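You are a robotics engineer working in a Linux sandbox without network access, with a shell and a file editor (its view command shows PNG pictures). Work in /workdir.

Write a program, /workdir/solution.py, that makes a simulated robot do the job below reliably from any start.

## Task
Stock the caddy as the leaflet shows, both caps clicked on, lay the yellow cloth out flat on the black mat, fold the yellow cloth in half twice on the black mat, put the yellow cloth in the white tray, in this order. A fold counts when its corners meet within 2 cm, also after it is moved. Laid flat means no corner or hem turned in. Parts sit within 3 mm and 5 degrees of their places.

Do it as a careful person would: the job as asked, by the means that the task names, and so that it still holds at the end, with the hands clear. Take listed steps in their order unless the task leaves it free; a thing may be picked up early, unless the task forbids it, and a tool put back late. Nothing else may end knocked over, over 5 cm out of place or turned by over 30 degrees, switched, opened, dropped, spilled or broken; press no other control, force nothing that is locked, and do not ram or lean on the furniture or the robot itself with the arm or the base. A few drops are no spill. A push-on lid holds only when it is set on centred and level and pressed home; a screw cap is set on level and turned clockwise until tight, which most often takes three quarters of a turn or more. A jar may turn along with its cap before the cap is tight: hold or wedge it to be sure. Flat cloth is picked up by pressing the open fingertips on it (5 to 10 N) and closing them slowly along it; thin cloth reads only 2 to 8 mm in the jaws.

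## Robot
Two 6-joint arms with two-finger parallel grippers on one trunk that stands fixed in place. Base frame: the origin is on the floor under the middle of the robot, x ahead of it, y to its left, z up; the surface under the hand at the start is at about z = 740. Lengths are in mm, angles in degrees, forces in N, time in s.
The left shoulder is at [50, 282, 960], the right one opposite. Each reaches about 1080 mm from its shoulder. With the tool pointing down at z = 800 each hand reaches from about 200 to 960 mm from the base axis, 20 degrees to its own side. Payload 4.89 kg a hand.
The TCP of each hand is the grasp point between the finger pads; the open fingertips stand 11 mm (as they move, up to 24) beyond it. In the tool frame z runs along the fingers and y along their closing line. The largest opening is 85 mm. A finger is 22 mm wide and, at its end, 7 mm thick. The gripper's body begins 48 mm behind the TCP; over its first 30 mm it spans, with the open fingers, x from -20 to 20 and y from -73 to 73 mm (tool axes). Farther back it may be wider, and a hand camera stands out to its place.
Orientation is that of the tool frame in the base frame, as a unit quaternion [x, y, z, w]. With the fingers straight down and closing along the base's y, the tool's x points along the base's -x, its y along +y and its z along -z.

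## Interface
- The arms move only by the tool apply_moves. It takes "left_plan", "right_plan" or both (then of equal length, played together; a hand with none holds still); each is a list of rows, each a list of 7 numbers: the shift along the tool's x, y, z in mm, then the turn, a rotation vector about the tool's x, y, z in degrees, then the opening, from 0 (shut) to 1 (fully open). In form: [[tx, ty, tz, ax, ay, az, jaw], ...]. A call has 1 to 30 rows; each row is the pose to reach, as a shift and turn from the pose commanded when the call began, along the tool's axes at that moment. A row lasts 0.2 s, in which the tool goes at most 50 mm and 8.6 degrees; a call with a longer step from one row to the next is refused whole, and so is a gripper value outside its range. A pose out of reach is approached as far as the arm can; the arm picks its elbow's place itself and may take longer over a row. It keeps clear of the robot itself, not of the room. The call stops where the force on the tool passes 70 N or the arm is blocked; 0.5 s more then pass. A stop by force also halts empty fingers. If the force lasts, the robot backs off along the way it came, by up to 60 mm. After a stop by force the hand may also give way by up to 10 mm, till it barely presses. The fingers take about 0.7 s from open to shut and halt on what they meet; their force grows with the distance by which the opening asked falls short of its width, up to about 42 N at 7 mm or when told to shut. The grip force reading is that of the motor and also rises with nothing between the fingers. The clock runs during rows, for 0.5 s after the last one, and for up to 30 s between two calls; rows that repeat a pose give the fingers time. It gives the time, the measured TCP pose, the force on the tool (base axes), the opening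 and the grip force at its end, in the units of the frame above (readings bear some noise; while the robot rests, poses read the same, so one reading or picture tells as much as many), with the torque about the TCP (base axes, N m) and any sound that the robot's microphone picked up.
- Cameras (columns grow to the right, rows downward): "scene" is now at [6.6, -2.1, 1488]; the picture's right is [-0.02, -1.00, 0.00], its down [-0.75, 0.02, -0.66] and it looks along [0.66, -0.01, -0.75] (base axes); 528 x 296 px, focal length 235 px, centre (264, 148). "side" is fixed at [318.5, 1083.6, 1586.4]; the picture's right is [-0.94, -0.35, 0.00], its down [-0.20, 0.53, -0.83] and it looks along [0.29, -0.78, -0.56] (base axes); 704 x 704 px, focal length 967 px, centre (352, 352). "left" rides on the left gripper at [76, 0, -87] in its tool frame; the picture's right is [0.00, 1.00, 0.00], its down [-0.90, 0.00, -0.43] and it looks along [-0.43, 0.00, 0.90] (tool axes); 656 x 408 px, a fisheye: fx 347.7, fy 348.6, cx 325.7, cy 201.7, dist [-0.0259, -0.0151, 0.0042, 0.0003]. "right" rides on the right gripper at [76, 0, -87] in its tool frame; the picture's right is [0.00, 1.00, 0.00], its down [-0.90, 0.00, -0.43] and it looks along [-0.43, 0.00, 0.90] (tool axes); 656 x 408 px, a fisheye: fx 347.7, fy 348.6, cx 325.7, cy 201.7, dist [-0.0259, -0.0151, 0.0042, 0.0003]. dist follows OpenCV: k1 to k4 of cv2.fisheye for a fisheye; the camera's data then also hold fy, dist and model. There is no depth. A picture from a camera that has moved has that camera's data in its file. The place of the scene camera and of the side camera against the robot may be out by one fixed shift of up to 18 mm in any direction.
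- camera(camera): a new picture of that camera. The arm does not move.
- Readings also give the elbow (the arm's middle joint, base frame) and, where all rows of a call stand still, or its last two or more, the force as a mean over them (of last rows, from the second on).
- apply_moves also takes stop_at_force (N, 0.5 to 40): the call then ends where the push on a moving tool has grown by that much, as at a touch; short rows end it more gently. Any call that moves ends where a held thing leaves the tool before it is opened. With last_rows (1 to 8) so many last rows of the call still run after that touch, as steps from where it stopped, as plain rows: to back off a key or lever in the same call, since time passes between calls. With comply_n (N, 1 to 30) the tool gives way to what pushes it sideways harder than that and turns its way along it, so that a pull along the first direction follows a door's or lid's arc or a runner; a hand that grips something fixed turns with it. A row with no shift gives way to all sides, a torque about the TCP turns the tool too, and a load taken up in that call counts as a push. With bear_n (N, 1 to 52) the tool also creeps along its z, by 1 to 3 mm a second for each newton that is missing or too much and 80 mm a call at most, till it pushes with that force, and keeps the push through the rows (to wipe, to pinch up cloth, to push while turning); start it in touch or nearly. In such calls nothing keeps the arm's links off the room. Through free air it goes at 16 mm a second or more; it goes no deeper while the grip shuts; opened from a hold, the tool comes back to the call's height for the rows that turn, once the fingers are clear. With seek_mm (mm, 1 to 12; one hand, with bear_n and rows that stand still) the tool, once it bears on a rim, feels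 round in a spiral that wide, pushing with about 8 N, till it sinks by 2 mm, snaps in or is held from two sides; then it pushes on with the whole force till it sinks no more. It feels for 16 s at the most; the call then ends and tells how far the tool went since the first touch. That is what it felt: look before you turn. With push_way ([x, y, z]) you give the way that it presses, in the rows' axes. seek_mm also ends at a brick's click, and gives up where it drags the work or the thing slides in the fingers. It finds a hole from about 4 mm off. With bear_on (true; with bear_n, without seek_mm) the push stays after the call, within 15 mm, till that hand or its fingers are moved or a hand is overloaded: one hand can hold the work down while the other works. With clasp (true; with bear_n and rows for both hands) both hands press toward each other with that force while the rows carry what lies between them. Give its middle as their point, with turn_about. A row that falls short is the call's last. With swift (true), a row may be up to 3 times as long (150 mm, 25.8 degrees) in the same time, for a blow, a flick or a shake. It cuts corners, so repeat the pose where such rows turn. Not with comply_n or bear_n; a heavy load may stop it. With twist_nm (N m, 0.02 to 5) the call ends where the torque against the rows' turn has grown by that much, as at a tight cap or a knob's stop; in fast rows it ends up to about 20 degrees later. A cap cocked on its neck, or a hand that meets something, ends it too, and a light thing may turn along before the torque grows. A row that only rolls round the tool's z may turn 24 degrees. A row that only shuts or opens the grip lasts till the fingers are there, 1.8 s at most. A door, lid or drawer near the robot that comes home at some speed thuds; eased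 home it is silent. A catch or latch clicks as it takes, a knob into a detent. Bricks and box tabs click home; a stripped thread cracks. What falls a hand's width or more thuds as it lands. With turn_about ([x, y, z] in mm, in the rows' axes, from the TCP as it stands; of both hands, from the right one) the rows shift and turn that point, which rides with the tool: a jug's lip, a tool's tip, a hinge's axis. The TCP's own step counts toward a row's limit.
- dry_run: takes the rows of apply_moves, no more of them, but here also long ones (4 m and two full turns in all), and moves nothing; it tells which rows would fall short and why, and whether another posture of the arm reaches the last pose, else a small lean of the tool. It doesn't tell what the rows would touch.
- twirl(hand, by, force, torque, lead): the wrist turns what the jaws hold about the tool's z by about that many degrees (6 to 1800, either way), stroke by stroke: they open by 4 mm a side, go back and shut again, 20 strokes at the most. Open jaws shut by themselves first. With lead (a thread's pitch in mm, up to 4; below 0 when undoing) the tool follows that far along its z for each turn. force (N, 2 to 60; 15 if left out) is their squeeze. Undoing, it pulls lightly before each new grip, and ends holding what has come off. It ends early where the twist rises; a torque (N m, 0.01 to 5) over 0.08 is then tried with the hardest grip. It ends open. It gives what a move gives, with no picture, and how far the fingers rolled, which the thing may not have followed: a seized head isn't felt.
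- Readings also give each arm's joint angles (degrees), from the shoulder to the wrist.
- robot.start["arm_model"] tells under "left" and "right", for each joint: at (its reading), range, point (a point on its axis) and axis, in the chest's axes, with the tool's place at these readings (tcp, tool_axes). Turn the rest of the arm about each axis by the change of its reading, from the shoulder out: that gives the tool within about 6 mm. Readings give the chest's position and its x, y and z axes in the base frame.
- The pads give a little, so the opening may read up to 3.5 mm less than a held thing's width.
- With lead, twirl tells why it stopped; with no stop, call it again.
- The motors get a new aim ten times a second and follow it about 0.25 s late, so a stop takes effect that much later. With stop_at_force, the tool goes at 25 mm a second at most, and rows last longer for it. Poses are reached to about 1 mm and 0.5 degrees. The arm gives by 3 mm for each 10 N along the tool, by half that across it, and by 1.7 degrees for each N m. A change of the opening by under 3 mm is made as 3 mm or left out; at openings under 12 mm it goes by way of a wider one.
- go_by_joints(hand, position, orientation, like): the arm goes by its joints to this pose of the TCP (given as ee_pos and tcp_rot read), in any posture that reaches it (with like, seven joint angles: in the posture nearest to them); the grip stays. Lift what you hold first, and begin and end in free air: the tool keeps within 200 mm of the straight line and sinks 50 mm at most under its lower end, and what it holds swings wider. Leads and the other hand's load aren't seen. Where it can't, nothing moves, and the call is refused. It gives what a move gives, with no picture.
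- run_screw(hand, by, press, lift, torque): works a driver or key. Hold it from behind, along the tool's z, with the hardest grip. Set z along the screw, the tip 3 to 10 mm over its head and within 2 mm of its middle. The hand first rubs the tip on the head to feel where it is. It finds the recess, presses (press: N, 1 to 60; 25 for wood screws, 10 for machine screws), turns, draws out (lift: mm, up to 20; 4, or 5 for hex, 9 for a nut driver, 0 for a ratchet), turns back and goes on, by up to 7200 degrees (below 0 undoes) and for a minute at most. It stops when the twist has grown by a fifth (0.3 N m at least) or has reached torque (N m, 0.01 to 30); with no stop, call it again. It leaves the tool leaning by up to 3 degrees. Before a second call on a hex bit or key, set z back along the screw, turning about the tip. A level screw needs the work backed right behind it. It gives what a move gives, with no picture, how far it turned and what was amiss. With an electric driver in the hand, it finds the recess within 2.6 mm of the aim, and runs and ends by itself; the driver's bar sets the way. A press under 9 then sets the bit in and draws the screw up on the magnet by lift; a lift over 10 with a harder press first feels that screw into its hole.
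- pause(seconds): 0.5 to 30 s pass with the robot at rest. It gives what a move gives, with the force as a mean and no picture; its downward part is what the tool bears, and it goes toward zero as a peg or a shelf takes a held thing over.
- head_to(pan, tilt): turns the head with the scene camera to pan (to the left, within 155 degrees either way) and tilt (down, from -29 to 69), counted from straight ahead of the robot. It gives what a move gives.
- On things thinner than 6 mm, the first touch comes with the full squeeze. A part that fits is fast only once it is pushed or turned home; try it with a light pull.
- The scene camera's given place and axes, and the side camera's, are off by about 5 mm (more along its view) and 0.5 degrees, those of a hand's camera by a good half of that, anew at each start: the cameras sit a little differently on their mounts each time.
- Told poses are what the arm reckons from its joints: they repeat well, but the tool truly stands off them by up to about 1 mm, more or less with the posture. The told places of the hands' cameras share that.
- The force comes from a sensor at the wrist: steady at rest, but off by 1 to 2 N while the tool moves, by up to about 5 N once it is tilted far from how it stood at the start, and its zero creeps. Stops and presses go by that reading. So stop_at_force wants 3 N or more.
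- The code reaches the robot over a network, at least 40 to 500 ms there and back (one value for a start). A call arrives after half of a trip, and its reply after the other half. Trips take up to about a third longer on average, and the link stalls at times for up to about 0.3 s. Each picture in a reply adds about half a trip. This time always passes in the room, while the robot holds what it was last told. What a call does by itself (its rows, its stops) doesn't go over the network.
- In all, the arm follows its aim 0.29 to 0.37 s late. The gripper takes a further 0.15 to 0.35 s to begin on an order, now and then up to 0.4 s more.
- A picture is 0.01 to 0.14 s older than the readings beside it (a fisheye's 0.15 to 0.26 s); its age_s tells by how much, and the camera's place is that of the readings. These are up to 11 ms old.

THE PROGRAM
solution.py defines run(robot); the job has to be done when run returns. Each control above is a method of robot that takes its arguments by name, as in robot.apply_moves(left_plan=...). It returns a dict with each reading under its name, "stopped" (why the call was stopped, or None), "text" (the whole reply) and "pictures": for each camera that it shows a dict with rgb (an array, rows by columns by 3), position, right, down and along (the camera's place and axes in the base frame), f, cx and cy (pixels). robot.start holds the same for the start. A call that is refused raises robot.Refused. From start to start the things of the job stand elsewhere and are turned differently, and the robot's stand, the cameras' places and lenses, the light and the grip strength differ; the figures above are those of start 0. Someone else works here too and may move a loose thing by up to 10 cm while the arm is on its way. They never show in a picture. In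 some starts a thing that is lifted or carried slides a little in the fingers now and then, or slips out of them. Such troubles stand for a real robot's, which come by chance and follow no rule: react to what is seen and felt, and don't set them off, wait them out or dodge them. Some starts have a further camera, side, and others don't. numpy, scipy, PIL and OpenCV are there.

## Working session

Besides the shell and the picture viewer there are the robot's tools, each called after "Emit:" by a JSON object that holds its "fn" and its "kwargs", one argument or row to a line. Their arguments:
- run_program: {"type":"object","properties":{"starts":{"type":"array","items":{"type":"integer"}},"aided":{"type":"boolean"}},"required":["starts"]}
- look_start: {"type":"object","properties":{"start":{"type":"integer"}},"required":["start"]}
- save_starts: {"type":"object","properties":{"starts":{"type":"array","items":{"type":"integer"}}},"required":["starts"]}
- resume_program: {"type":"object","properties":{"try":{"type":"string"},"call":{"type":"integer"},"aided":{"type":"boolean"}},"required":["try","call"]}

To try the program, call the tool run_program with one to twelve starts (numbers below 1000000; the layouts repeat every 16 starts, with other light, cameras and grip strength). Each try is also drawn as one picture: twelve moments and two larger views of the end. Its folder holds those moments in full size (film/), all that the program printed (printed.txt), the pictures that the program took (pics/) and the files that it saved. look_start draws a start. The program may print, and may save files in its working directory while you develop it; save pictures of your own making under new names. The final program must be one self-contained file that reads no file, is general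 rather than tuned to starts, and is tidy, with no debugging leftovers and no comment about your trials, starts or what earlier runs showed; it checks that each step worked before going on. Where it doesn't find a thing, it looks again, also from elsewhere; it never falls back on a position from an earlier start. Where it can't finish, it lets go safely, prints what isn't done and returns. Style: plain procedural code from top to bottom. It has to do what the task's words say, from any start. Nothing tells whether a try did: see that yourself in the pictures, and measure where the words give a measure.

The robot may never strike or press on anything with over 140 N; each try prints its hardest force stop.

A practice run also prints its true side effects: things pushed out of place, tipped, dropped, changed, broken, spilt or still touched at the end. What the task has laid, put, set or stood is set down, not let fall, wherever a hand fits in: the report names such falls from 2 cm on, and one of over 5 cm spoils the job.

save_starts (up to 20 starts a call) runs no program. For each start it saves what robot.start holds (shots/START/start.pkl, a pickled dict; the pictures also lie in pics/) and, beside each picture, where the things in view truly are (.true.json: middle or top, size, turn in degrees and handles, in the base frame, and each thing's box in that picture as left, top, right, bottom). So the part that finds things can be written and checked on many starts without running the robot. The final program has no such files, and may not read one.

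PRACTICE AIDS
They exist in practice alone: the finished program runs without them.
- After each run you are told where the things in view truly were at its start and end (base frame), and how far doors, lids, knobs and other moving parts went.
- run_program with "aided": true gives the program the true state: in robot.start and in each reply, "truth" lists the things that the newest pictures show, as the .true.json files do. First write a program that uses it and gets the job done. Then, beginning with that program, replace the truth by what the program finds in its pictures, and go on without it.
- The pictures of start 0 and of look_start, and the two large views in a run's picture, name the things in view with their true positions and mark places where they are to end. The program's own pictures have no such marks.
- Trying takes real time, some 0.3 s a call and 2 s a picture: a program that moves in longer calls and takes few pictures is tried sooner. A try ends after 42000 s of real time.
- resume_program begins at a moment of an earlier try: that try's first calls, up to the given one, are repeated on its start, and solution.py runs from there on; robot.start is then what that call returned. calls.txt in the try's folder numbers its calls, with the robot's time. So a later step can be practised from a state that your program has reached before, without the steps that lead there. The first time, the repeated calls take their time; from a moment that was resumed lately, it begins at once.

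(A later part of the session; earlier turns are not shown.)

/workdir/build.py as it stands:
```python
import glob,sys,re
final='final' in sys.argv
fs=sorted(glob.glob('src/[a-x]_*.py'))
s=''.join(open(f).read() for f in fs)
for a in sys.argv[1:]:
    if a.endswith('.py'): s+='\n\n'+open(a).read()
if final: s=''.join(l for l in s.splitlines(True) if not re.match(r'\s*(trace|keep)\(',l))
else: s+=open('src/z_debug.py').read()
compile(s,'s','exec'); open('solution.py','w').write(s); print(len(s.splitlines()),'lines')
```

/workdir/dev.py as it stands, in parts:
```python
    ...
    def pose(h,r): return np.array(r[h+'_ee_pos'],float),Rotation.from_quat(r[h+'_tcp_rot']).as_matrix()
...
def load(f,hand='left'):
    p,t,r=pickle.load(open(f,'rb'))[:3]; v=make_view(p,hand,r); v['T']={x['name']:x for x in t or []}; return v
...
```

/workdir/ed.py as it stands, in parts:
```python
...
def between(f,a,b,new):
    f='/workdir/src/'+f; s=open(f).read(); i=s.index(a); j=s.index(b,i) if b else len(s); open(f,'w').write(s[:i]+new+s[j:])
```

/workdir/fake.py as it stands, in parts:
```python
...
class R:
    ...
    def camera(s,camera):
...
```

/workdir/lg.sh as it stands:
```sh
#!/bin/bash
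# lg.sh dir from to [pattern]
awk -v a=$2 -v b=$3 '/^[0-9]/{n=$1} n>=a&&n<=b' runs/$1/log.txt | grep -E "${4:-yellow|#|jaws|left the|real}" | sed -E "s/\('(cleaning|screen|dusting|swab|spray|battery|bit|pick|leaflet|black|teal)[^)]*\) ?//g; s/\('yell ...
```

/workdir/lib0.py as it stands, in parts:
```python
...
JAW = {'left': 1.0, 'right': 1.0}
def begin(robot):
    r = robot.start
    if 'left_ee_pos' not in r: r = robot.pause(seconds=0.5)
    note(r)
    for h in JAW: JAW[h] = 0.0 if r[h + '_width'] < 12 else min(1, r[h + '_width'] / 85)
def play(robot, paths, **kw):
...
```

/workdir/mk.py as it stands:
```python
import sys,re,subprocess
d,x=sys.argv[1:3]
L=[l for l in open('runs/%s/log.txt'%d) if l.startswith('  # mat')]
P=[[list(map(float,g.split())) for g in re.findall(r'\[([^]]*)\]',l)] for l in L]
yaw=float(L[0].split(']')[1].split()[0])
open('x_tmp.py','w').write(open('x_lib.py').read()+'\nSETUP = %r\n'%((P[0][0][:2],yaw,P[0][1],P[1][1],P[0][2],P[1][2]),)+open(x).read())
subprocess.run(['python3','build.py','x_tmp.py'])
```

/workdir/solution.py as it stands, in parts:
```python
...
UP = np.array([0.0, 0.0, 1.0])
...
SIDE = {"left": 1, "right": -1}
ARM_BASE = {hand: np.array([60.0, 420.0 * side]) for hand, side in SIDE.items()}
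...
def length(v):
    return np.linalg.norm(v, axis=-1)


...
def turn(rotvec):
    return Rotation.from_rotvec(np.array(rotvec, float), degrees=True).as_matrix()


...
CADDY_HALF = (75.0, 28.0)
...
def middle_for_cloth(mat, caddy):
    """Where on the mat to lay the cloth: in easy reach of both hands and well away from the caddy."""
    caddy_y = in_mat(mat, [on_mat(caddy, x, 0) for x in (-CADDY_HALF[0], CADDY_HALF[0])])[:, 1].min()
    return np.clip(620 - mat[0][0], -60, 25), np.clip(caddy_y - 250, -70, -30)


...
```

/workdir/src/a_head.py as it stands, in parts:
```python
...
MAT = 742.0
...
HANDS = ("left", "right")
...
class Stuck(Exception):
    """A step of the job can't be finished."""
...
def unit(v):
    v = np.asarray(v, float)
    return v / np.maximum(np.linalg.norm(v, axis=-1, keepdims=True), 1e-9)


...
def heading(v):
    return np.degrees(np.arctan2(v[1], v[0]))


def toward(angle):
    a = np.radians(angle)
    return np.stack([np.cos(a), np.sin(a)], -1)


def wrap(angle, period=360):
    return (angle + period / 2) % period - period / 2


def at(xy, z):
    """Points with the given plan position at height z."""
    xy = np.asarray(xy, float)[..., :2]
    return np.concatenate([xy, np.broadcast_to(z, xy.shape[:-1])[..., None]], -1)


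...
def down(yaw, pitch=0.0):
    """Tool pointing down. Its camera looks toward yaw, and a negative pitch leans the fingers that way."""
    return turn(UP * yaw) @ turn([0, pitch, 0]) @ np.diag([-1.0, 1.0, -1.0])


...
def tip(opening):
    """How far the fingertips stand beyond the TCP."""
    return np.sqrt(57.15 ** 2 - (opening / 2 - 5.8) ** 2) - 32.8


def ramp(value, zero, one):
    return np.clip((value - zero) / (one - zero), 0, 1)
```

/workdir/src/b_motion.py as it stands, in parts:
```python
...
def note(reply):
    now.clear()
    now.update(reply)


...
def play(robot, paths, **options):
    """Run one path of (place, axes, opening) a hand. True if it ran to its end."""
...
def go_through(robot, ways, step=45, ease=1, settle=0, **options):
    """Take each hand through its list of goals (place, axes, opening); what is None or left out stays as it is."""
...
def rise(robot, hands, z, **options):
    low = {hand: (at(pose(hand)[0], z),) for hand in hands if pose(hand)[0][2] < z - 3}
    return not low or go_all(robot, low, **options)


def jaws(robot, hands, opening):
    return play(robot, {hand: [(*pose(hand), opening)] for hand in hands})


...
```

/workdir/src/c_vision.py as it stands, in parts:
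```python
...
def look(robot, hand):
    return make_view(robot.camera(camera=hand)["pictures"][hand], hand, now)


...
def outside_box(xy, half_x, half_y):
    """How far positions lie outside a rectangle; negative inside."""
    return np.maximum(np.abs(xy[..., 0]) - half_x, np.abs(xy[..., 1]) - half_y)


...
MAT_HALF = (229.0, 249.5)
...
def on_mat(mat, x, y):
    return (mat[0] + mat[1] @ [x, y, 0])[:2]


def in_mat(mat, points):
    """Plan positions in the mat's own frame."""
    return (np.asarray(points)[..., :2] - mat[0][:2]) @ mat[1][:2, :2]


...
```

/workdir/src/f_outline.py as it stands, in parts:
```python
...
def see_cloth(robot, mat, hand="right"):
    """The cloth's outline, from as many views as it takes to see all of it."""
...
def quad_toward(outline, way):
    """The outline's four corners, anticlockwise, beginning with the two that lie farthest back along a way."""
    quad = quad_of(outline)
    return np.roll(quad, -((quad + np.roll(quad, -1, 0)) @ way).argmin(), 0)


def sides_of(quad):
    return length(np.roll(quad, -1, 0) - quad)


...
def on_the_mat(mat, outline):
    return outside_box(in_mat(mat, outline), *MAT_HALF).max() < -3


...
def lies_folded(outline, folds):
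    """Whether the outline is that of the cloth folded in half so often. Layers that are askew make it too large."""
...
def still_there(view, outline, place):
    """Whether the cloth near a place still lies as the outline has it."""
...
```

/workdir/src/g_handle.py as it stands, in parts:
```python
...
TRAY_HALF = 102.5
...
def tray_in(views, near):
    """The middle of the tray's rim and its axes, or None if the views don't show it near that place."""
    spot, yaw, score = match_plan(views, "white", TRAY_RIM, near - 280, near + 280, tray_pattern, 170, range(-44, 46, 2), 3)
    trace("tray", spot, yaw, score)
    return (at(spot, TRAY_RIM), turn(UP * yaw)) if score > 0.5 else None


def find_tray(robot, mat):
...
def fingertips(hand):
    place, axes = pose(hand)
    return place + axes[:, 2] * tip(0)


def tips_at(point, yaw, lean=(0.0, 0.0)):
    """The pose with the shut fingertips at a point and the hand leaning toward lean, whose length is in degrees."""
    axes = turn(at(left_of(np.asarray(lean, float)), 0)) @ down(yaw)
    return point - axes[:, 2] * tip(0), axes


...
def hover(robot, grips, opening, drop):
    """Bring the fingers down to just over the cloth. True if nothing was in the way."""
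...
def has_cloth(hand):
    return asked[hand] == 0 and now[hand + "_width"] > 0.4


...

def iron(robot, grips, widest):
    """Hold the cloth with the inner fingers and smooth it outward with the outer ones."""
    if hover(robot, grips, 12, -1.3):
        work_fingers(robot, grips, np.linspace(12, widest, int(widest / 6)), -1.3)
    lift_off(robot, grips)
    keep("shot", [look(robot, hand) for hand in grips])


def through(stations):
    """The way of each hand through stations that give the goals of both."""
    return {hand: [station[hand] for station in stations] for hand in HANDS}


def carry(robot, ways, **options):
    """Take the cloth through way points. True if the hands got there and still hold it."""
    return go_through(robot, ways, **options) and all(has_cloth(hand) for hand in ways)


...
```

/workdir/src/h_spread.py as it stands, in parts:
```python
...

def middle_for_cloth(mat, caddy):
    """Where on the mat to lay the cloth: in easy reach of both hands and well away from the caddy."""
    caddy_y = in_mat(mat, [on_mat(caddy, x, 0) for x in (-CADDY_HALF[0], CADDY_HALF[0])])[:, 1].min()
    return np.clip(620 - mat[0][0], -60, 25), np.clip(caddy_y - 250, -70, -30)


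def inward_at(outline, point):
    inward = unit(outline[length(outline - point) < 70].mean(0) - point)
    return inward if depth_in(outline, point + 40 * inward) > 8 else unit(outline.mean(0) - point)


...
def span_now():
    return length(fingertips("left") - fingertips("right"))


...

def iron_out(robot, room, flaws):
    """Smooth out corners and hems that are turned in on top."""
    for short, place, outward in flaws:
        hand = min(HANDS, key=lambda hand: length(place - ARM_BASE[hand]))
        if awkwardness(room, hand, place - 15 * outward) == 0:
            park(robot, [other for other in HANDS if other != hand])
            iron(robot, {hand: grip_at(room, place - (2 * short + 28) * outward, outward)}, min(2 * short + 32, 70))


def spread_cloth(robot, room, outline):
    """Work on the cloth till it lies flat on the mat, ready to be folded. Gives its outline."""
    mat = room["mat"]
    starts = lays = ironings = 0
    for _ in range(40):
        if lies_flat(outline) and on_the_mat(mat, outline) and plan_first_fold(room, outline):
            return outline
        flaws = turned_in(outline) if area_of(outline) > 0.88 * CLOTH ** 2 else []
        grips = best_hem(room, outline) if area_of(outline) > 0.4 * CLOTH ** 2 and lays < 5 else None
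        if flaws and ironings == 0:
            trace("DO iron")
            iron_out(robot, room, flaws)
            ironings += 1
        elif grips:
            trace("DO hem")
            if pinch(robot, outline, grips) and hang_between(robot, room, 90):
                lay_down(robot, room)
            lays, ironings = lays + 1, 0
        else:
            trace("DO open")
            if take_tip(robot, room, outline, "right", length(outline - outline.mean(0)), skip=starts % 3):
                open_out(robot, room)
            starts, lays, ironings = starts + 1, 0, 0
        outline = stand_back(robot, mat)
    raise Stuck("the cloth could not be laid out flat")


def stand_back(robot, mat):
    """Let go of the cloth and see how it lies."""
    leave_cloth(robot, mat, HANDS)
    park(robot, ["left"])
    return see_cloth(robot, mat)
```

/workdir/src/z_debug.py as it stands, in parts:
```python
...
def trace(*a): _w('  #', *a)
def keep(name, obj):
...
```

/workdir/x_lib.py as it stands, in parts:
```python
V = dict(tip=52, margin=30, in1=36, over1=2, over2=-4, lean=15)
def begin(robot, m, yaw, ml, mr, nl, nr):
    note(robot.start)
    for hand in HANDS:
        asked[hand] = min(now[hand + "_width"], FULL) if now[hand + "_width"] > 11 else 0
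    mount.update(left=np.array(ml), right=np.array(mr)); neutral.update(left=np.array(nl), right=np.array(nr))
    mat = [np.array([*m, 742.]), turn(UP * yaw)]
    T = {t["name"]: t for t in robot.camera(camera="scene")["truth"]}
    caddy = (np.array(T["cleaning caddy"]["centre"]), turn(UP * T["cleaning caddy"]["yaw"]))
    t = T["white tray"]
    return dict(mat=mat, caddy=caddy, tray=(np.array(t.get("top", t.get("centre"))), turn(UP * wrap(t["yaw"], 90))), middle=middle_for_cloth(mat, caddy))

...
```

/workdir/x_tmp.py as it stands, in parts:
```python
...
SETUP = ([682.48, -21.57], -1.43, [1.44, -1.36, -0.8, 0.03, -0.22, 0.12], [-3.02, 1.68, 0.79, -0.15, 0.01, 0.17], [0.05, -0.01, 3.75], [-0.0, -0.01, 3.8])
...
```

```bash
cd /workdir && grep "# mat" runs/051_start184/log.txt | cut -c1-60; ./lg.sh 051_start184 266 268 '.'; ./lg.sh 051_start184 297 305 'hover|plan'; grep -B2 -A3 "approached" runs/051_start184/calls.txt | head; python3 summ.py 051 179 180 182 184 188 | cut -c1-700
```

```text
  # mat left 0.78 [594.14 104.56 742.  ] 5.83 0.85 [ 2.88 -1
  # mat right 0.64 [594.28 104.42 742.  ] 5.82 0.95 [-2.33 -
266 CAM right stand_back/see_cloth
  # outline 2 True 1.02 [-122.85 -185.42] [174.72 117.7 ]
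  # TRUE [[468,209,751],[492,-82,752],[783,-61,746],[756,233,744]] 0.99 754.00 gaps [289,292,292,295,411,415]
  # flat? 1.02 [293.47 293.15 297.07 290.76] [1.79 0.38 1.33 1.32] [5.87 4.02 2.58 5.39]
  # plan [0,0,0,0]
  # DO fold1
  # plan [0,0,0,0]
267 hover/go_through 12 t536 1s l [687,245,908] F[0,0,0] w42.5 g0 r [527,178,924] F[1,-1,0] w42.5 g0   right hand out of reach,approached as f
268 park/go_through 8 t539 1s l [429,440,997] F[0,1,2] w84.8 g0  
297 hover/go_through 12 t590 2s l [721,221,896] F[0,1,1] w41.6 g0 r [520,183,918] F[0,-1,0] w42.5 g0   right hand out of reach,approached as f
  # plan [0,0,0,0]
  # plan [0,0,0,0]
304 hover/go_through 10 t601 2s l [721,219,813] F[0,0,0] w42.5 g0 r [505,202,813] F[0,-1,1] w42.5 g0  
305 hover/go_through 8 t604 1s l [721,219,775] F[0,0,1] w42.5 g0 r [504,202,775] F[2,0,0] w42.5 g0  
179 tip=48 margin=36  | open r2 l0 l3 s315 r3 s171 l2 s317 r0 r2 s211 >72@283 | hem l3r3 >98@302 | iron >68@331 | hem l3r3 >91@350 | iron >91@363 | hem l2r3 >97@382 | iron >40@403 | open r2 l2 s331 r1 LEFT@442 >18@451 | open r3 l0 l2 s261 r2 s219 l0 l3 s228 r0 r3 s208 l2 s251 r3 s160 >56@598 | open r2 l2 s330 r0 r2 s213 >76@663 | hem l3r3 >96@682 | iron >97@695 | hem l2r3 >98@714 | iron >98@727 | hem l2r3 >98@746 | iron >98@759 | hem l3r3 >100@778 | iron >100@791 | fold1 l2r3
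180 tip=58 margin=36  | open r3 LEFT@172 l0 l2 s262 r2 s216 >71@218 | hem l3r3 >97@237 | fold1 l3r3 LEFT@256 >50@265g20 | fold2 >48@292g277 | hem l2r2 >50@311 | hem l3r2 >52@330 | hem l3r2 >57@349 | hem l3r4 >55@368 | open r3 l0 l4 s244 r2 s234 l2 s138 r3 s318 l0 l3 s197 >73@493 | hem l3r3 >96@512 | iron >67@533 | hem l3r2 >97@552 | iron >97@573 | hem l3r3 >98@592 | iron >98@605 | fold1 l2r3 >49@632g32 | fold2 >50@648g284 | hem l4r3 >50@667 | hem l4r4 >47@686 | hem l3r4 >47@705 | hem l2r4 >48@724 | open r0 r3 l0 l3 s330 r3 s198 SHORT:hover@787 SHORT:rise@791 SHORT:rise@792 SHORT:rise@793 >38@799 | open r2 l1 s280 >18@830 | open r3 l0 l2 s316 r2 s213
182 tip=58 margin=36  | open r2 l4 s281 r0 r2 s210 >71@215 | hem l3r3 >98@234 | fold1 l3r2 >49@261g63 | hem l2r2 >98@280 | fold1 l3r2 LEFT@299 >50@308g20 | fold2 >49@324g283 | hem l2r2 >59@343 | hem l3r3 >96@362 | iron >41@375 | open r2 l2 s316 r0 r2 s200 >63@440 | hem l3r3 >95@459 | iron >96@472 | fold1 l2r3 >50@499g25 | hem l8r2 >51@518 | hem l3r4 >51@537 | hem l3r3 >51@556 | hem l3r2 >54@575 | hem l3r2 >93@594 | iron >60@607 | open r2 l2 s311 r0 r2 s201 >67@672 | hem l3r3 >96@691 | iron >96@704 | fold1 l3r3 >50@731g10 | fold2 >49@747g293 | open r1 LEFT@755 >32@761 | open r2 l1 s330 r1 LEFT@799 >36@808 | open r2 l1 s329
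184 tip=58 margin=36  | open r3 l2 s273 r2 s232 >65@215 | hem l3r3 >97@234 | iron >97@247 | hem l2r3 >99@266 | fold1 SHORT:hover@267 >99@272g292 | fold1 SHORT:hover@273 >99@278g292 | fold1 SHORT:hover@279 >99@284g292 | fold1 SHORT:hover@285 >99@290g292 | fold1 SHORT:hover@291 >99@296g292 | fold1 SHORT:hover@297 SHORT:park@299 >99@303g292 | fold1 l3r3 >50@330g13 | fold2 >47@363g279 | hem l2r2 >54@382 | hem l2r2 >51@401 | hem l8r4 >55@420 | hem l2r3 >96@439 | iron >74@460 | hem l3r3 >97@479 | iron >97@500 | open r2 l2 s326 r0 r0 >55@553 | hem l3r3 >55@572 | open r2 l2 s269 r0 r2 s191 >61@636 | hem l2r11 >95@655 | iron >95@668 | hem l2r3 >95@687 | hem l3r3 >98@706 | iron >98@719 | fold1 SHORT:h
188 tip=48 margin=24  | open LEFT@163 r0 r3 l2 LEFT@186 s265 r2 s331 l3 s274 >63@240 | hem l3r4 >85@259 | hem l8r3 >97@278 | iron >97@291 | hem l3r3 >98@310 | iron >98@323 | hem l2r3 >100@342 | fold1 l2r3 >50@369g21 | fold2 >50@385g296 | hem l11r2 >54@404 | hem l2r2 >56@423 | hem l2r2 >98@442 | iron >31@463 | open r2 l2 s231 r3 s179 l0 s330 r3 s330 l2 s316 r2 s213 >28@590 | open r2 LEFT@598 >30@607 | open r4 l0 l3 s294 r2 s199 l2 s317 r1 LEFT@688 >25@697 | open r2
```

```bash
cd /workdir && for s in 176 177 180 182 184 185 188 189 190; do python3 - $s <<'E'
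import sys,re,numpy as np
s=sys.argv[1]; L=open('runs/051_start%s/log.txt'%s).read().splitlines(); do=None; k=0
for l in L:
    if '# TRUE' in l and do!='fold1': prev=np.array(eval(l[l.index('[['):l.index(']]')+2]))
    if '# DO' in l:
        do=l.split()[2]
        if do=='fold1':
            k+=1; o=np.argsort(prev[:,1]); b=sorted(o[:2],key=lambda i:prev[i,0]); t=sorted(o[2:],key=lambda i:prev[i,0])
            if k<3 or s=='184' and k==7: print('\n'+s,'z0',(prev[[b[0],t[0],b[1],t[1]],2]-743).tolist(),end=' ')
    if do=='fold1' and (k<3 or s=='184' and k==7) and 'yellow cloth' in l and ('turn_over' in l or 'iron' in l):
        l2=l[l.index('yellow cloth'):]; c=np.array(eval(l2[l2.index('[['):l2.index(']]')+2]))
        print('|',l.split()[0],l.split()[3].split('/')[1][:4],*[str((c[i]-[*prev[j,:2],743]).tolist()).replace(' ','') for i,j in ((b[0],b[0]),(t[0],b[0]),(b[1],b[1]),(t[1],b[1]))],end=' ')
E
done; echo; ./lg.sh 051_start180 253 257 '.'; ./lg.sh 051_start182 363 370 '.'
```

```text
176 z0 [7, 7, 0, 0] | 283 turn [-1,0,6] [24,38,24] [0,0,0] [-10,33,22] | 284 turn [-1,0,6] [24,38,24] [0,0,0] [-10,33,22] | 292 iron [-2,1,4] [8,5,3] [0,0,0] [-8,-6,9] 
176 z0 [6, 0, 2, 0] | 345 turn [1,0,4] [6,42,19] [-1,1,3] [-4,34,11] | 346 turn [0,0,4] [5,42,19] [-1,1,3] [-4,34,11] | 354 iron [0,1,0] [-3,0,9] [-1,1,0] [-2,1,9] 
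177 z0 [10, 10, 0, 0] | 327 turn [0,0,7] [15,23,43] [1,1,0] [-7,29,22] | 328 turn [-1,0,7] [15,23,43] [1,1,0] [-7,29,22] | 336 iron [-3,1,1] [-1,2,10] [2,3,0] [0,-2,4] 
180 z0 [9, 12, 2, 0] | 248 turn [1,0,8] [22,36,34] [2,5,3] [0,37,16] | 258 iron [0,-3,2] [-5,-10,3] [4,8,0] [2,-11,5] 
180 z0 [0, 15, 2, 5] | 616 turn [0,1,0] [27,25,29] [1,6,2] [-2,34,15] | 625 iron [0,1,0] [30,7,10] [2,5,0] [0,4,17] 
182 z0 [13, 3, 0, 0] | 245 turn [-1,0,12] [7,32,12] [-1,1,0] [-5,35,13] | 254 iron [-7,2,4] [-1,-8,4] [-1,-10,0] [-23,-21,78] 
182 z0 [12, 0, 8, 0] | 291 turn [1,-4,12] [21,14,29] [2,7,9] [-7,37,12] | 292 turn [1,-4,13] [22,14,29] [2,7,9] [-7,37,12] | 301 iron [-1,-10,6] [0,-21,3] [3,6,2] [-8,-10,6] 
184 z0 [9, 8, 3, 1] 
184 z0 [9, 8, 3, 1] 
184 z0 [9, 8, 3, 1] | 314 turn [-1,2,8] [19,35,28] [0,5,4] [-6,35,17] | 315 turn [-1,2,8] [19,35,28] [0,5,3] [-6,35,17] | 323 iron [-3,2,0] [-2,-4,2] [2,7,2] [-2,-2,10] 
185 z0 [12, 9, 0, 11] | 474 turn [-1,1,11] [-3,34,28] [-1,0,0] [-21,37,24] | 475 turn [-1,1,11] [-3,35,28] [-1,0,0] [-21,37,24] | 483 iron [-5,3,6] [-7,6,7] [1,0,0] [-11,-1,7] 
188 z0 [8, 0, 0, 0] | 353 turn [2,2,11] [23,32,42] [-1,5,0] [-7,37,11] | 362 iron [1,-5,3] [2,-6,15] [1,2,0] [-9,7,18] 
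189 z0 [7, 13, 0, 0] | 249 turn [1,-1,0] [22,21,32] [1,3,0] [-1,33,16] | 258 iron [1,-1,0] [-1,-9,1] [2,3,0] [-3,-14,5] 
189 z0 [0, 0, 15, 0] | 381 turn [-8,3,1] [-4,49,16] [6,6,9] [4,37,13] | 382 turn [-8,3,1] [-4,48,16] [6,6,9] [4,37,13] | 390 iron [-15,6,3] [-3,10,35] [9,8,3] [6,1,8] 
190 z0 [13, 0, 0, 0] | 227 turn [-3,3,9] [6,32,12] [0,4,0] [5,36,13] | 236 iron [-5,6,2] [-1,3,13] [0,4,0] [3,1,8] 
190 z0 [0, 6, 8, 5] | 651 turn [0,-1,0] [28,26,28] [0,3,9] [-3,36,18] | 660 iron [0,0,0] [17,-5,1] [2,3,6] [-1,0,7] 
253 hover/go_through 8 t440 1s l [733,-65,778] F[1,0,1] w12.4 g0 r [510,-82,778] F[0,0,0] w11.6 g0  
254 iron/work_fingers 9 t443 5s l [734,-65,768] F[-1,0,7] w12.4 g0 r [510,-83,768] F[-1,0,7] w11.6 g0  
  # levels [2.15 1.75]
255 iron/work_fingers 11 t446 9s l [736,-93,760] F[0,2,5] w69.2 g2 r [513,-112,761] F[-1,3,7] w66.4 g4  
256 rise/go_through 4 t447 2s l [735,-93,807] F[1,0,1] w68.4 g0 r [512,-112,806] F[0,0,0] w68.0 g0 row 3 (right hand): the held thing left the tool; t
257 rise/go_through 2 t448 1s l [736,-94,829] F[1,0,1] w68.4 g0 r [512,-112,829] F[0,0,-1] w68.0 g0  
363 park/go_through 1 t785 1s l [430,439,1000] F[0,0,0] w85.1 g0  
364 hover/go_through 19 t789 2s r [436,-144,816] F[-1,0,0] w11.6 g0  
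365 hover/go_through 8 t792 1s r [436,-143,778] F[0,0,1] w11.6 g0  
366 iron/work_fingers 9 t795 4s r [437,-143,768] F[-1,0,8] w11.6 g0  
  # levels [1.45]
367 iron/work_fingers 11 t798 6s r [410,-160,759] F[1,1,2] w71.0 g0  
368 rise/go_through 4 t800 3s r [410,-160,829] F[0,0,-1] w70.3 g0  
369 CAM right iron_out/iron [[615,-254,752],[360,-193,802],[409,62,743],[674,37,749]],0.88,823.0)
370 rise/go_through 4 t802 5s r [410,-160,900] F[0,1,-1] w70.3 g0  
```

```bash
cd /workdir && grep -n "MAT_HALF =\|CADDY_HALF =" src/*.py; grep -n -A6 "^def on_mat\|^def in_mat\|^def outside_box\|^def look_from\|^def look(" src/c_vision.py | grep -v '^--$' | cut -d- -f2- | grep -v '^$'; cat > t15.py <<'E'
import json,numpy as np
exec(open('solution.py').read().split('import pickle as _pk')[0])
for s in range(16):
    T={}
    import glob
    for f in glob.glob('shots/%d/pics/*.true.json'%s):
        J=json.load(open(f)); J=J if isinstance(J,list) else J.get('things',J)
        for t in J: T[t['name']]=t
    if s==0: print(list(T))
    L=[d for d in sorted(glob.glob('runs/0[2-5]*_start*')) if int(d.split('start')[1])%16==s and any(l.startswith('  # mat') for l in open(d+'/log.txt'))]
    M=[l for l in open(L[-1]+'/log.txt') if l.startswith('  # mat')][0]
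    import re
    m=np.array(list(map(float,re.findall(r'\[([^]]*)\]',M)[0].split()))); yaw=float(M.split(']')[1].split()[0]); mat=(m,turn(UP*yaw))
    c=T['cleaning caddy']; cad=(np.array(c['centre']),turn(UP*c['yaw']))
    ends=in_mat(mat,[on_mat(cad,x,y) for x in (-CADDY_HALF[0],CADDY_HALF[0]) for y in (-CADDY_HALF[1],CADDY_HALF[1])]); e=ends[ends[:,1].argmin()]
    def rng(half,tilt,splay,lim=285):
        ok=[y for y in range(-300,301,2) if all(length(on_mat(mat,-261+ -(265+5)*np.sin(np.radians(tilt)),y+sd*(half+289*np.sin(np.radians(splay))))-ARM_BASE[h])>lim for h,sd in SIDE.items())]
        return (ok[0],ok[-1]) if ok else None
    print(s,m[:2].round(),round(yaw,1),'caddy',e.round(),'mid',np.round(middle_for_cloth(mat,cad)),'f1',rng(120,35,0),rng(120,35,-6),rng(120,25,0),'f2',rng(50,35,6))
E
python3 t15.py
```

```text
src/c_vision.py:230:MAT_HALF = (229.0, 249.5)
src/d_parts.py:4:CADDY_HALF = (75.0, 28.0)
24:def look(robot, hand):
    return make_view(robot.camera(camera=hand)["pictures"][hand], hand, now)
28:def look_from(robot, hand, place, yaw, pitch=0.0):
    """Put the hand's camera at this place, or as near as it reaches, and take a picture."""
    axes = down(yaw, pitch)
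    place = place - axes @ CAMERA
    while overreach(hand, place, axes[:, 2]) > 0:
        place = place + 10 * at(unit(ARM_BASE[hand] - place[:2]), 0)
    go(robot, hand, place, axes, settle=2)
223:def outside_box(xy, half_x, half_y):
    """How far positions lie outside a rectangle; negative inside."""
    return np.maximum(np.abs(xy[..., 0]) - half_x, np.abs(xy[..., 1]) - half_y)
# ---------------------------------------------------------------- the mat
264:def on_mat(mat, x, y):
    return (mat[0] + mat[1] @ [x, y, 0])[:2]
268:def in_mat(mat, points):
    """Plan positions in the mat's own frame."""
    return (np.asarray(points)[..., :2] - mat[0][:2]) @ mat[1][:2, :2]
def floor_at(mat, point):
    return MAT if outside_box(in_mat(mat, point), *MAT_HALF) < 0 else TABLE
['cleaning caddy', 'screen spray', 'dusting brush', 'swab tube', 'spray cap', 'swab tube top', 'yellow cloth', 'black mat', 'white tray', 'bit packet', 'pick tin', 'battery packet', 'teal kit box inner wall', 'teal kit box wall top', 'teal kit box front wall']
0 [682. -21.] -1.3 caddy [164. 315.] mid [-60. -30.] f1 (-86, 120) (-116, 150) (-136, 182) f2 (-126, 160)
1 [703. -36.] 2.3 caddy [ 74. 257.] mid [-60. -30.] f1 (-86, 166) (-116, 196) (-300, 222) f2 (-124, 206)
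2 [618.  -1.] -3.9 caddy [ 69. 187.] mid [  2. -63.] f1 (-72, 32) (-104, 62) (-94, 70) f2 (-112, 72)
3 [682.  35.] 7.0 caddy [-69. 229.] mid [-60. -30.] f1 (-132, 98) (-162, 128) (-300, 130) f2 (-172, 136)
4 [583.  41.] 4.2 caddy [ 37. 253.] mid [ 25. -30.] f1 (-52, 22) (-82, 52) (-80, 36) f2 (-92, 60)
5 [654. 118.] 3.6 caddy [ 26. 252.] mid [-34. -30.] f1 (-188, -20) (-218, 10) (-246, 14) f2 (-228, 20)
6 [557.  -2.] -6.8 caddy [-31. 197.] mid [ 25. -49.] f1 (-70, -16) (-100, 14) (-76, 10) f2 (-110, 24)
7 [696. -38.] -0.2 caddy [ -8. 361.] mid [-60. -30.] f1 (-80, 156) (-110, 186) (-146, 224) f2 (-120, 196)
8 [594. 105.] 5.8 caddy [ 22. 229.] mid [ 25. -30.] f1 (-116, -26) (-148, 4) (-154, -10) f2 (-156, 14)
9 [555. -86.] 1.9 caddy [ 98. 291.] mid [ 25. -30.] f1 (74, 122) (44, 152) (56, 136) f2 (34, 162)
10 [652.  14.] 2.4 caddy [-75. 348.] mid [-32. -30.] f1 (-78, 72) (-110, 102) (-126, 106) f2 (-118, 112)
11 [692.  85.] 0.5 caddy [-25. 194.] mid [-60. -35.] f1 (-198, 30) (-228, 60) (-264, 90) f2 (-236, 70)
12 [621.  54.] 2.9 caddy [115. 302.] mid [ -1. -30.] f1 (-94, 16) (-124, 48) (-130, 42) f2 (-134, 56)
13 [601. -15.] -0.4 caddy [-31. 307.] mid [ 19. -30.] f1 (-30, 56) (-60, 86) (-54, 80) f2 (-70, 94)
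14 [674. -54.] -6.7 caddy [ 54. 202.] mid [-54. -43.] f1 (-72, 140) (-104, 170) (-104, 300) f2 (-112, 180)
15 [598.  80.] 5.9 caddy [-34. 291.] mid [ 22. -30.] f1 (-92, 0) (-122, 30) (-130, 16) f2 (-132, 40)
```

```bash
cd /workdir && cp -r src src_old4 && cat > src/i_fold.py <<'E'


# ---------------------------------------------------------------- taking the cloth at the table's edge
# A pinch from above would crease the hems and could miss a layer, so the jaws take all layers by their faces.

TABLE_EDGE = -MAT_HALF[0] - 10  # in the mat's frame
OVERHANG = 24.0
DEPTH = 24.0  # how far the overhang goes into the jaws
TILT = 35.0  # how far the hands lean toward the robot to get under it
TOW_POINT = 46.0  # how far inside its leading side the cloth is pressed when it is towed


def side_by_side(middle, yaw, lean, span=100.0):
    """Poses of both hands back to back, with their fingertips either side of a point, leaning back from yaw."""
    left = at(toward(yaw + 90), 0)
    poses = {}
    for hand, side in SIDE.items():
        axes = turn(-lean * left) @ tips_at(middle, yaw - 90 * side, max(16 - span / 10, -6) * side * left[:2])[1]
        poses[hand] = middle + span / 2 * side * left - axes[:, 2] * tip(0), axes
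    return poses


def cramped(poses):
    """Whether a wrist would come too near to its own shoulder."""
    return any(length((place - 265 * axes[:, 2])[:2] - ARM_BASE[hand]) < 292 for hand, (place, axes) in poses.items())


def lane_of(mat):
    """The stretch of the table's edge, in the mat's frame, at which the cloth is taken."""
    roomy = [y for y in range(-70, 131, 5)
             if not cramped(side_by_side(at(on_mat(mat, TABLE_EDGE - OVERHANG, y), MAT), heading(mat[1][:, 0]), TILT))]
    if not roomy:
        raise Stuck("there is no room for the hands at the table's edge")
    return roomy[0], min(roomy[-1], roomy[0] + 80)


def tow_to_edge(robot, room, outline, quad):
    """Press the fingertips on the cloth behind the quad's first side and swing that side over the table's edge.

    All layers slide as one. A whole hem takes both hands. True if the cloth was where it had been seen.
    """
    mat = room["mat"]
    first = heading(quad[0] - quad[1]) - 90
    last = first + wrap(heading(mat[1][:, 0]) - first)
    pivot = 0.28 * quad[:2].mean(0) + 0.72 * quad[2:].mean(0)
    x, y = in_mat(mat, pivot)
    start = *pivot, first, length(pivot - quad[:2].mean(0)) - TOW_POINT
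    end = *on_mat(mat, x, np.clip(y, *room["lane"])), last, x - TABLE_EDGE + OVERHANG - TOW_POINT
    asides = {"left": 100, "right": -100} if sides_of(quad)[0] > 240 else {"right": 0}
    tracks = {hand: [([x, y] - radius * toward(yaw) + aside * toward(yaw + 90), yaw) for x, y, yaw, radius in np.linspace(start, end, 10)]
              for hand, aside in asides.items()}
    grips = {hand: (track[0][0] - 15 * toward(first + 90), toward(first + 90), first) for hand, track in tracks.items()}
    if not (hover(robot, grips, 30, 0) and still_there(look(robot, "right"), outline, grips["right"][0])):
        return False
    play(robot, {hand: [(*pose(hand), 30)] * 9 for hand in grips}, bear_n=6)
    go_through(robot, {hand: [(at(place, pose(hand)[0][2]), down(yaw)) for place, yaw in track[1:]] for hand, track in tracks.items()},
               step=14, settle=1, bear_n=6)
    return True


def take_by_faces(robot, outline, quad):
    """Get a finger of each hand under the overhang, raise it and shut the jaws on it. True if both hands then hold it."""
    hem, yaw = at(quad[:2].mean(0), MAT + 1), heading(quad[0] - quad[1]) - 90
    ahead, left = at(toward(yaw), 0), at(toward(yaw + 90), 0)

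    def under(raised, opening, offset=0.0):
        a = np.radians(raised)
        poses = side_by_side(hem + 36 * ((1 - np.cos(a)) * ahead + np.sin(a) * UP) + offset, yaw, TILT, max(100, sides_of(quad)[0] - 56))
        return {hand: (place + axes @ [0, np.sign(axes[:, 1] @ ahead) * opening / 2, DEPTH + tip(0) - tip(opening)], axes, opening)
                for hand, (place, axes) in poses.items()}

    rise(robot, HANDS, 900)
    above = {hand: (place + 40 * SIDE[hand] * left, *rest) for hand, (place, *rest) in under(0, 70, 90 * ahead + 130 * UP).items()}
    ready = under(0, 70, 45 * UP - 20 * ahead)
    if not (go_through(robot, through([above, ready])) and still_there(look(robot, "right"), outline, quad[1])):
        return False
    if not go_through(robot, through([under(0, 70, -20 * ahead - 4 * UP), under(0, 70)]), step=5, stop_at_force=6):
        go_through(robot, through([ready]), step=10)
        return False
    keep("shot", [look(robot, hand) for hand in HANDS])
    stations = [under(raised, 70) for raised in np.linspace(10, 90 - TILT, 6)]
    play(robot, through(stations + [under(90 - TILT, opening) for opening in [*np.linspace(64, 12, 9), 0, 0, 0, 0]]))
    keep("shot", [look(robot, hand) for hand in HANDS])
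    return all(has_cloth(hand) for hand in HANDS)


def side_to_take(mat, outline):
    """The cloth's corners, beginning with the side to take: the near one, or the right one if a fresh fold lies near."""
    quad = quad_toward(outline, mat[1][:2, 0])
    width, extent = sides_of(quad)[:2]
    fresh_fold = extent < 220 and (width > 220 or in_mat(mat, quad[0])[0] > TABLE_EDGE + 60)
    return np.roll(quad, -1, 0) if fresh_fold else quad


def take_at_edge(robot, room, outline):
    """Bring a side of the cloth over the table's edge and take it. Gives where the cloth's corners lay, or None."""
    mat = room["mat"]
    quad = side_to_take(mat, outline)
    width, extent = sides_of(quad).reshape(2, 2).mean(0)
    for _ in range(5):
        trace("edge", TABLE_EDGE - in_mat(mat, quad[:2])[:, 0], in_mat(mat, quad[:2].mean(0))[1], room["lane"])
        if np.abs(in_mat(mat, quad[:2])[:, 0] - TABLE_EDGE + OVERHANG).max() > 6:
            if not tow_to_edge(robot, room, outline, quad):
                break
        elif take_by_faces(robot, outline, quad):
            return quad
        outline = stand_back(robot, mat)
        quad = quad_toward(outline, mat[1][:2, 0])
        # The overhang droops, so its corners are reckoned from the far ones.
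        quad[:2] = quad[:1:-1] + extent * unit(quad[:2].sum(0) - quad[2:].sum(0))
        if abs(sides_of(quad)[0] - width) > 20:
            break
    return None


# ---------------------------------------------------------------- folding and putting away

def fold_in_half(robot, room, outline):
    """One side goes over onto the opposite one."""
    quad = take_at_edge(robot, room, outline)
    if quad is None:
        return
    first, last = heading(quad[0] - quad[1]) - 90, heading(quad[3] - quad[2]) - 90
    start, end = quad[:2].mean(0) + DEPTH * toward(first), quad[2:].mean(0) - (DEPTH + V["short"]) * toward(last)
    stations = []
    for a in np.linspace(0.35, np.pi, 9):
        point, share = at((start + end - np.cos(a) * (end - start)) / 2, MAT + 10 + 70 * np.sin(a)), ramp(a, 0.7, 2.6)
        stations.append(side_by_side(point, first + share * (last - first), TILT - share * (TILT + V["lean"]), span_now()))
    if carry(robot, through(stations), step=25, ease=2, settle=1):
        keep("shot", [look(robot, hand) for hand in HANDS])
        jaws(robot, HANDS, 45)
        keep("shot", [look(robot, hand) for hand in HANDS])


def over_tray(tray, x, z):
    """Poses of both hands over the tray. They lean toward the robot, which lengthens their reach, as far as there is room."""
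    yaw = heading(tray[1][:, 0])
    lean = next((lean for lean in (25, 20, 15, 10, 5) if not cramped(side_by_side(at(on_mat(tray, -70, 0), MAT), yaw, lean))), 0)
    return side_by_side(at(on_mat(tray, x, 0), MAT + z), yaw, lean)


def hang_over_tray(robot, room):
    """Lift the cloth and bring it over the tray, wherever that is by then. True if it hangs there."""
    mat = room["mat"]
    held = (fingertips("left") + fingertips("right")) / 2
    lift = [side_by_side(held + mat[1] @ [x, 0, z], heading(mat[1][:, 0]), lean) for x, z, lean in ((25, 70, 25), (100, 175, 15))]
    if not carry(robot, through(lift), step=25, ease=3):
        return False
    keep("shot", [look(robot, hand) for hand in HANDS])
    for _ in range(3):
        if not carry(robot, through([over_tray(room["tray"], 30, 185)]), step=25, ease=4, settle=2):
            return False
        before = room["tray"]
        room["tray"] = tray_in([look(robot, hand) for hand in HANDS], before[0][:2]) or before
        if length(room["tray"][0] - before[0]) < 15:
            break
    return True


def put_away(robot, room, outline):
    """Take the folded cloth by its hems, let it hang, and lay it into the tray with its crease first."""
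    room["tray"] = find_tray(robot, room["mat"])
    if take_at_edge(robot, room, outline) is not None and hang_over_tray(robot, room):
        laying = [over_tray(room["tray"], x, z) for x, z in ((74, 160), (74, 120), (8, 82), (-25, 44), (-37, 14))]
        if carry(robot, through(laying), step=15, ease=3):
            jaws(robot, HANDS, 36)
            away = [room["tray"][1] @ [x, 0, z] for x, z in ((-20, 3), (-30, 30), (-10, 90))]
            go_through(robot, {hand: [(pose(hand)[0] + step,) for step in away] for hand in HANDS}, step=10)


def in_tray(tray, outline):
    return outside_box(in_mat(tray, outline), TRAY_HALF, TRAY_HALF).max() < -1


def fold_and_put_away(robot, mat, caddy):
    """Each step is judged by how the cloth lies after it. After a spoilt one the cloth is laid out afresh."""
    lane = lane_of(mat)
    room = dict(mat=mat, caddy=caddy, tray=find_tray(robot, mat), lane=lane, middle=(np.clip(620 - mat[0][0], -60, 25), lane[0] + 20))
    outline, folds = see_cloth(robot, mat), 0
    for _ in range(24):
        if folds == 0:
            outline = spread_cloth(robot, room, outline)
        trace("DO", ["fold1", "fold2", "tray"][folds])
        if folds < 2:
            fold_in_half(robot, room, outline)
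        else:
            put_away(robot, room, outline)
        outline = stand_back(robot, mat)
        if folds < 2 and lies_folded(outline, folds + 1) and on_the_mat(mat, outline):
            folds += 1
        elif not (folds and lies_folded(outline, folds)):
            folds = 0
        elif in_tray(room["tray"], outline):
            return
    raise Stuck("the cloth could not be folded and put in the tray")
E
python3 - <<'E'
from ed import *
between('src/h_spread.py','def middle_for_cloth','def inward_at','')
between('src/h_spread.py','def iron_out','def spread_cloth','')
between('src/g_handle.py','def iron(','def through','')
s=open('x_lib.py').read().split('\n',1)[1].replace('middle=middle_for_cloth(mat, caddy)','lane=lane_of(mat), middle=(np.clip(620 - mat[0][0], -60, 25), lane_of(mat)[0] + 20)')
open('x_lib.py','w').write('V = dict(tip=52, margin=30, short=10, lean=15)\n'+s)
E
cat ed.py; sed -n '/^def inward_at/,+2p;/^def spread_cloth/,+2p' src/h_spread.py
cat > x_e1.py <<'E'
def run(robot):
    room = begin(robot, *SETUP)
    outline = see_cloth(robot, room["mat"])
    for folds in range(3):
        trace("DO", ["fold1", "fold2", "tray"][folds])
        (fold_in_half if folds < 2 else put_away)(robot, room, outline)
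        outline = stand_back(robot, room["mat"])
        if not lies_folded(outline, min(folds + 1, 2)): break
    trace("in tray", in_tray(room["tray"], outline))
E
python3 mk.py 051_start180 x_e1.py
```

```text
def sub(f,a,b,n=1):
    f='/workdir/src/'+f if '/' not in f else f
    s=open(f).read(); assert s.count(a)>=1,(f,a); open(f,'w').write(s.replace(a,b) if n==0 else s.replace(a,b,n))
def between(f,a,b,new):
    f='/workdir/src/'+f; s=open(f).read(); i=s.index(a); j=s.index(b,i) if b else len(s); open(f,'w').write(s[:i]+new+s[j:])
def inward_at(outline, point):
    inward = unit(outline[length(outline - point) < 70].mean(0) - point)
    return inward if depth_in(outline, point + 40 * inward) > 8 else unit(outline.mean(0) - point)
def spread_cloth(robot, room, outline):
    """Work on the cloth till it lies flat on the mat, ready to be folded. Gives its outline."""
    mat = room["mat"]
1754 linesTraceback (most recent call last):
  File "<stdin>", line 2, in <module>
  File "/workdir/ed.py", line 5, in between
    f='/workdir/src/'+f; s=open(f).read(); i=s.index(a); j=s.index(b,i) if b else len(s); open(f,'w').write(s[:i]+new+s[j:])
                           ~~~~^^^
FileNotFoundError: [Errno 2] No such file or directory: '/workdir/src/src/h_spread.py'
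```

Emit:
{"fn": "resume_program", "kwargs": {
  "try": "051_start180",
  "call": 237,
  "aided": true
}}

```text
start 180: the program crashed; ended at 419 s after 5 calls; force stops 0; side effects: none; picture: runs/052_start180/film.png
truly, at the start (base frame, mm): cleaning caddy middle [605.0, 376.0, 756.0], turned -113.0 degrees; screen spray middle [434.0, 412.0, 792.0], turned 98.0 degrees; dusting brush middle [440.0, 339.0, 787.0], turned 55.0 degrees; swab tube middle [496.0, 359.0, 773.0], turned -36.0 degrees; spray cap middle [350.0, 437.0, 754.0], turned -151.0 degrees; swab tube top middle [504.0, 408.0, 750.0], turned -60.0 degrees; yellow cloth middle [838.0, -318.0, 760.0], its own corners [[835.0, -335.0, 741.0], [942.0, -280.0, 742.0], [858.0, -372.0, 768.0], [723.0, -353.0, 741.0]], 22% lying open; black mat top [584.0, 41.0, 742.0], turned -86.0 degrees; white tray top [540.0, -329.0, 744.0], turned -86.0 degrees; white tray middle [540.0, -329.0, 752.0], turned -86.0 degrees; leaflet middle [937.0, 81.0, 873.0], turned -85.0 degrees; bit packet middle [622.0, -503.0, 748.0], turned 0.0 degrees; battery packet middle [503.0, -512.0, 748.0], turned 7.0 degrees; pick tin middle [717.0, -496.0, 748.0], turned -86.0 degrees
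truly, at the end (base frame, mm): cleaning caddy middle [605.0, 376.0, 756.0], turned -113.0 degrees; screen spray middle [624.0, 420.0, 797.0], turned 95.0 degrees; dusting brush middle [604.0, 374.0, 793.0], turned 70.0 degrees; swab tube middle [587.0, 332.0, 779.0], turned -36.0 degrees; spray cap middle [624.0, 420.0, 840.0], turned -152.0 degrees; swab tube top middle [587.0, 332.0, 813.0], turned -60.0 degrees; yellow cloth middle [615.0, 13.0, 744.0], its own corners [[748.0, 170.0, 743.0], [767.0, -121.0, 745.0], [482.0, -143.0, 752.0], [461.0, 145.0, 755.0]], 97% lying open; black mat top [584.0, 41.0, 742.0], turned -86.0 degrees; white tray top [540.0, -329.0, 744.0], turned -86.0 degrees; leaflet middle [937.0, 81.0, 873.0], turned -85.0 degrees
truly, parts that move: teal kit box inner wall turns from 90 (shut) to 0 (open) degrees: -0 at the start, -0 to -0 on the way, -0 at the end; teal kit box right front ear turns from 90 (shut) to 0 (open) degrees: -0 at the start, -0 to -0 on the way, -0 at the end; teal kit box wall top turns from 90 (shut) to 0 (open) degrees: -0 at the start, -0 to -0 on the way, -0 at the end; teal kit box front wall turns from 90 (shut) to 0 (open) degrees: -0 at the start, -0 to -0 on the way, -0 at the end; teal kit box left front ear turns from 90 (shut) to 0 (open) degrees: -0 at the start, -0 to -0 on the way, -0 at the end
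Traceback (most recent call last):
  File "solution.py", line 1753, in run
    _run(_Spy(robot))
    ~~~~^^^^^^^^^^^^^
  File "solution.py", line 1697, in run
    (fold_in_half if folds < 2 else put_away)(robot, room, outline)
    ~~~~~~~~~~~~~~~~~~~~~~~~~~~~~~~~~~~~~~~~~^^^^^^^^^^^^^^^^^^^^^^
  File "solution.py", line 1566, in fold_in_half
    quad = take_at_edge(robot, room, outline)
  File "solution.py", line 1547, in take_at_edge
    trace("edge", TABLE_EDGE - in_mat(mat, quad[:2])[:, 0], in_mat(mat, quad[:2].mean(0))[1], room["lane"])
                                                                                              ~~~~^^^^^^^^
KeyError: 'lane'
```

```bash
cd /workdir && python3 - <<'E'
from ed import *
between('h_spread.py','def middle_for_cloth','def inward_at','')
between('h_spread.py','def iron_out','def spread_cloth','')
between('g_handle.py','def iron(','def through','')
s=open('x_lib.py').read().split('\n',1)[1].replace('middle=middle_for_cloth(mat, caddy)','lane=lane_of(mat), middle=(np.clip(620 - mat[0][0], -60, 25), lane_of(mat)[0] + 20)')
s=s.replace('''def begin(robot, m, yaw, ml, mr, nl, nr):
    note(robot.start)
''','''def begin(robot):
    note(robot.start)
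    T = {t["name"]: t for t in robot.camera(camera="scene")["truth"]}
    m, yaw, ml, mr, nl, nr = min(SETUP, key=lambda s: length(np.array(s[0]) - T["black mat"]["top"][:2]))
''').replace('''    T = {t["name"]: t for t in robot.camera(camera="scene")["truth"]}
    caddy''','    caddy')
open('x_lib.py','w').write('V = dict(tip=52, margin=30, short=10, lean=15)\n'+s)
E
cat > mk.py <<'E'
import sys,re,subprocess,glob
run,x=sys.argv[1:3]; S=[]
for d in glob.glob('runs/%s*'%run):
    L=[l for l in open(d+'/log.txt') if l.startswith('  # mat')]
    P=[[list(map(float,g.split())) for g in re.findall(r'\[([^]]*)\]',l)] for l in L]
    if len(L)>1: S.append((P[0][0][:2],float(L[0].split(']')[1].split()[0]),P[0][1],P[1][1],P[0][2],P[1][2]))
open('x_tmp.py','w').write(open('x_lib.py').read()+'\nSETUP = %r\n'%(S,)+open(x).read())
subprocess.run(['python3','build.py','x_tmp.py'])
E
sed -i 's/begin(robot, \*SETUP)/begin(robot)/' x_e1.py; python3 -c "
import json;J=json.load(open('shots/0/pics/000_scene.true.json'));J=J if isinstance(J,list) else J['things'];print([t for t in J if t['name']=='black mat'])"; python3 mk.py 051 x_e1.py
```

```text
[{'name': 'black mat', 'top': [683.0, -21.0, 742.0], 'size': [490.0, 450.0], 'yaw': -91.0}]
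1732 lines
```

Emit:
{"fn": "resume_program", "kwargs": {
  "try": "051_start180",
  "call": 237,
  "aided": true
}}

```text
start 180: the program ran to its end; ended at 532 s after 73 calls; force stops 0; side effects: none; picture: runs/053_start180/film.png
truly, at the start (base frame, mm): cleaning caddy middle [605.0, 376.0, 756.0], turned -113.0 degrees; screen spray middle [434.0, 412.0, 792.0], turned 98.0 degrees; dusting brush middle [440.0, 339.0, 787.0], turned 55.0 degrees; swab tube middle [496.0, 359.0, 773.0], turned -36.0 degrees; spray cap middle [350.0, 437.0, 754.0], turned -151.0 degrees; swab tube top middle [504.0, 408.0, 750.0], turned -60.0 degrees; yellow cloth middle [838.0, -318.0, 760.0], its own corners [[835.0, -335.0, 741.0], [942.0, -280.0, 742.0], [858.0, -372.0, 768.0], [723.0, -353.0, 741.0]], 22% lying open; black mat top [584.0, 41.0, 742.0], turned -86.0 degrees; white tray top [540.0, -329.0, 744.0], turned -86.0 degrees; white tray middle [540.0, -329.0, 752.0], turned -86.0 degrees; leaflet middle [937.0, 81.0, 873.0], turned -85.0 degrees; bit packet middle [622.0, -503.0, 748.0], turned 0.0 degrees; battery packet middle [503.0, -512.0, 748.0], turned 7.0 degrees; pick tin middle [717.0, -496.0, 748.0], turned -86.0 degrees
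truly, at the end (base frame, mm): cleaning caddy middle [605.0, 376.0, 756.0], turned -113.0 degrees; screen spray middle [624.0, 420.0, 797.0], turned 95.0 degrees; dusting brush middle [604.0, 374.0, 793.0], turned 70.0 degrees; swab tube middle [587.0, 332.0, 779.0], turned -36.0 degrees; spray cap middle [624.0, 420.0, 840.0], turned -152.0 degrees; swab tube top middle [587.0, 332.0, 813.0], turned -60.0 degrees; yellow cloth middle [468.0, -20.0, 742.0], its own corners [[604.0, 134.0, 743.0], [613.0, -155.0, 744.0], [337.0, -178.0, 726.0], [314.0, 115.0, 736.0]], 97% lying open; black mat top [584.0, 41.0, 742.0], turned -86.0 degrees; white tray top [540.0, -329.0, 744.0], turned -86.0 degrees; white tray middle [540.0, -329.0, 752.0], turned -86.0 degrees; battery packet middle [503.0, -512.0, 748.0], turned 7.0 degrees; bit packet middle [622.0, -503.0, 748.0], turned 0.0 degrees; pick tin middle [717.0, -496.0, 748.0], turned -86.0 degrees
```

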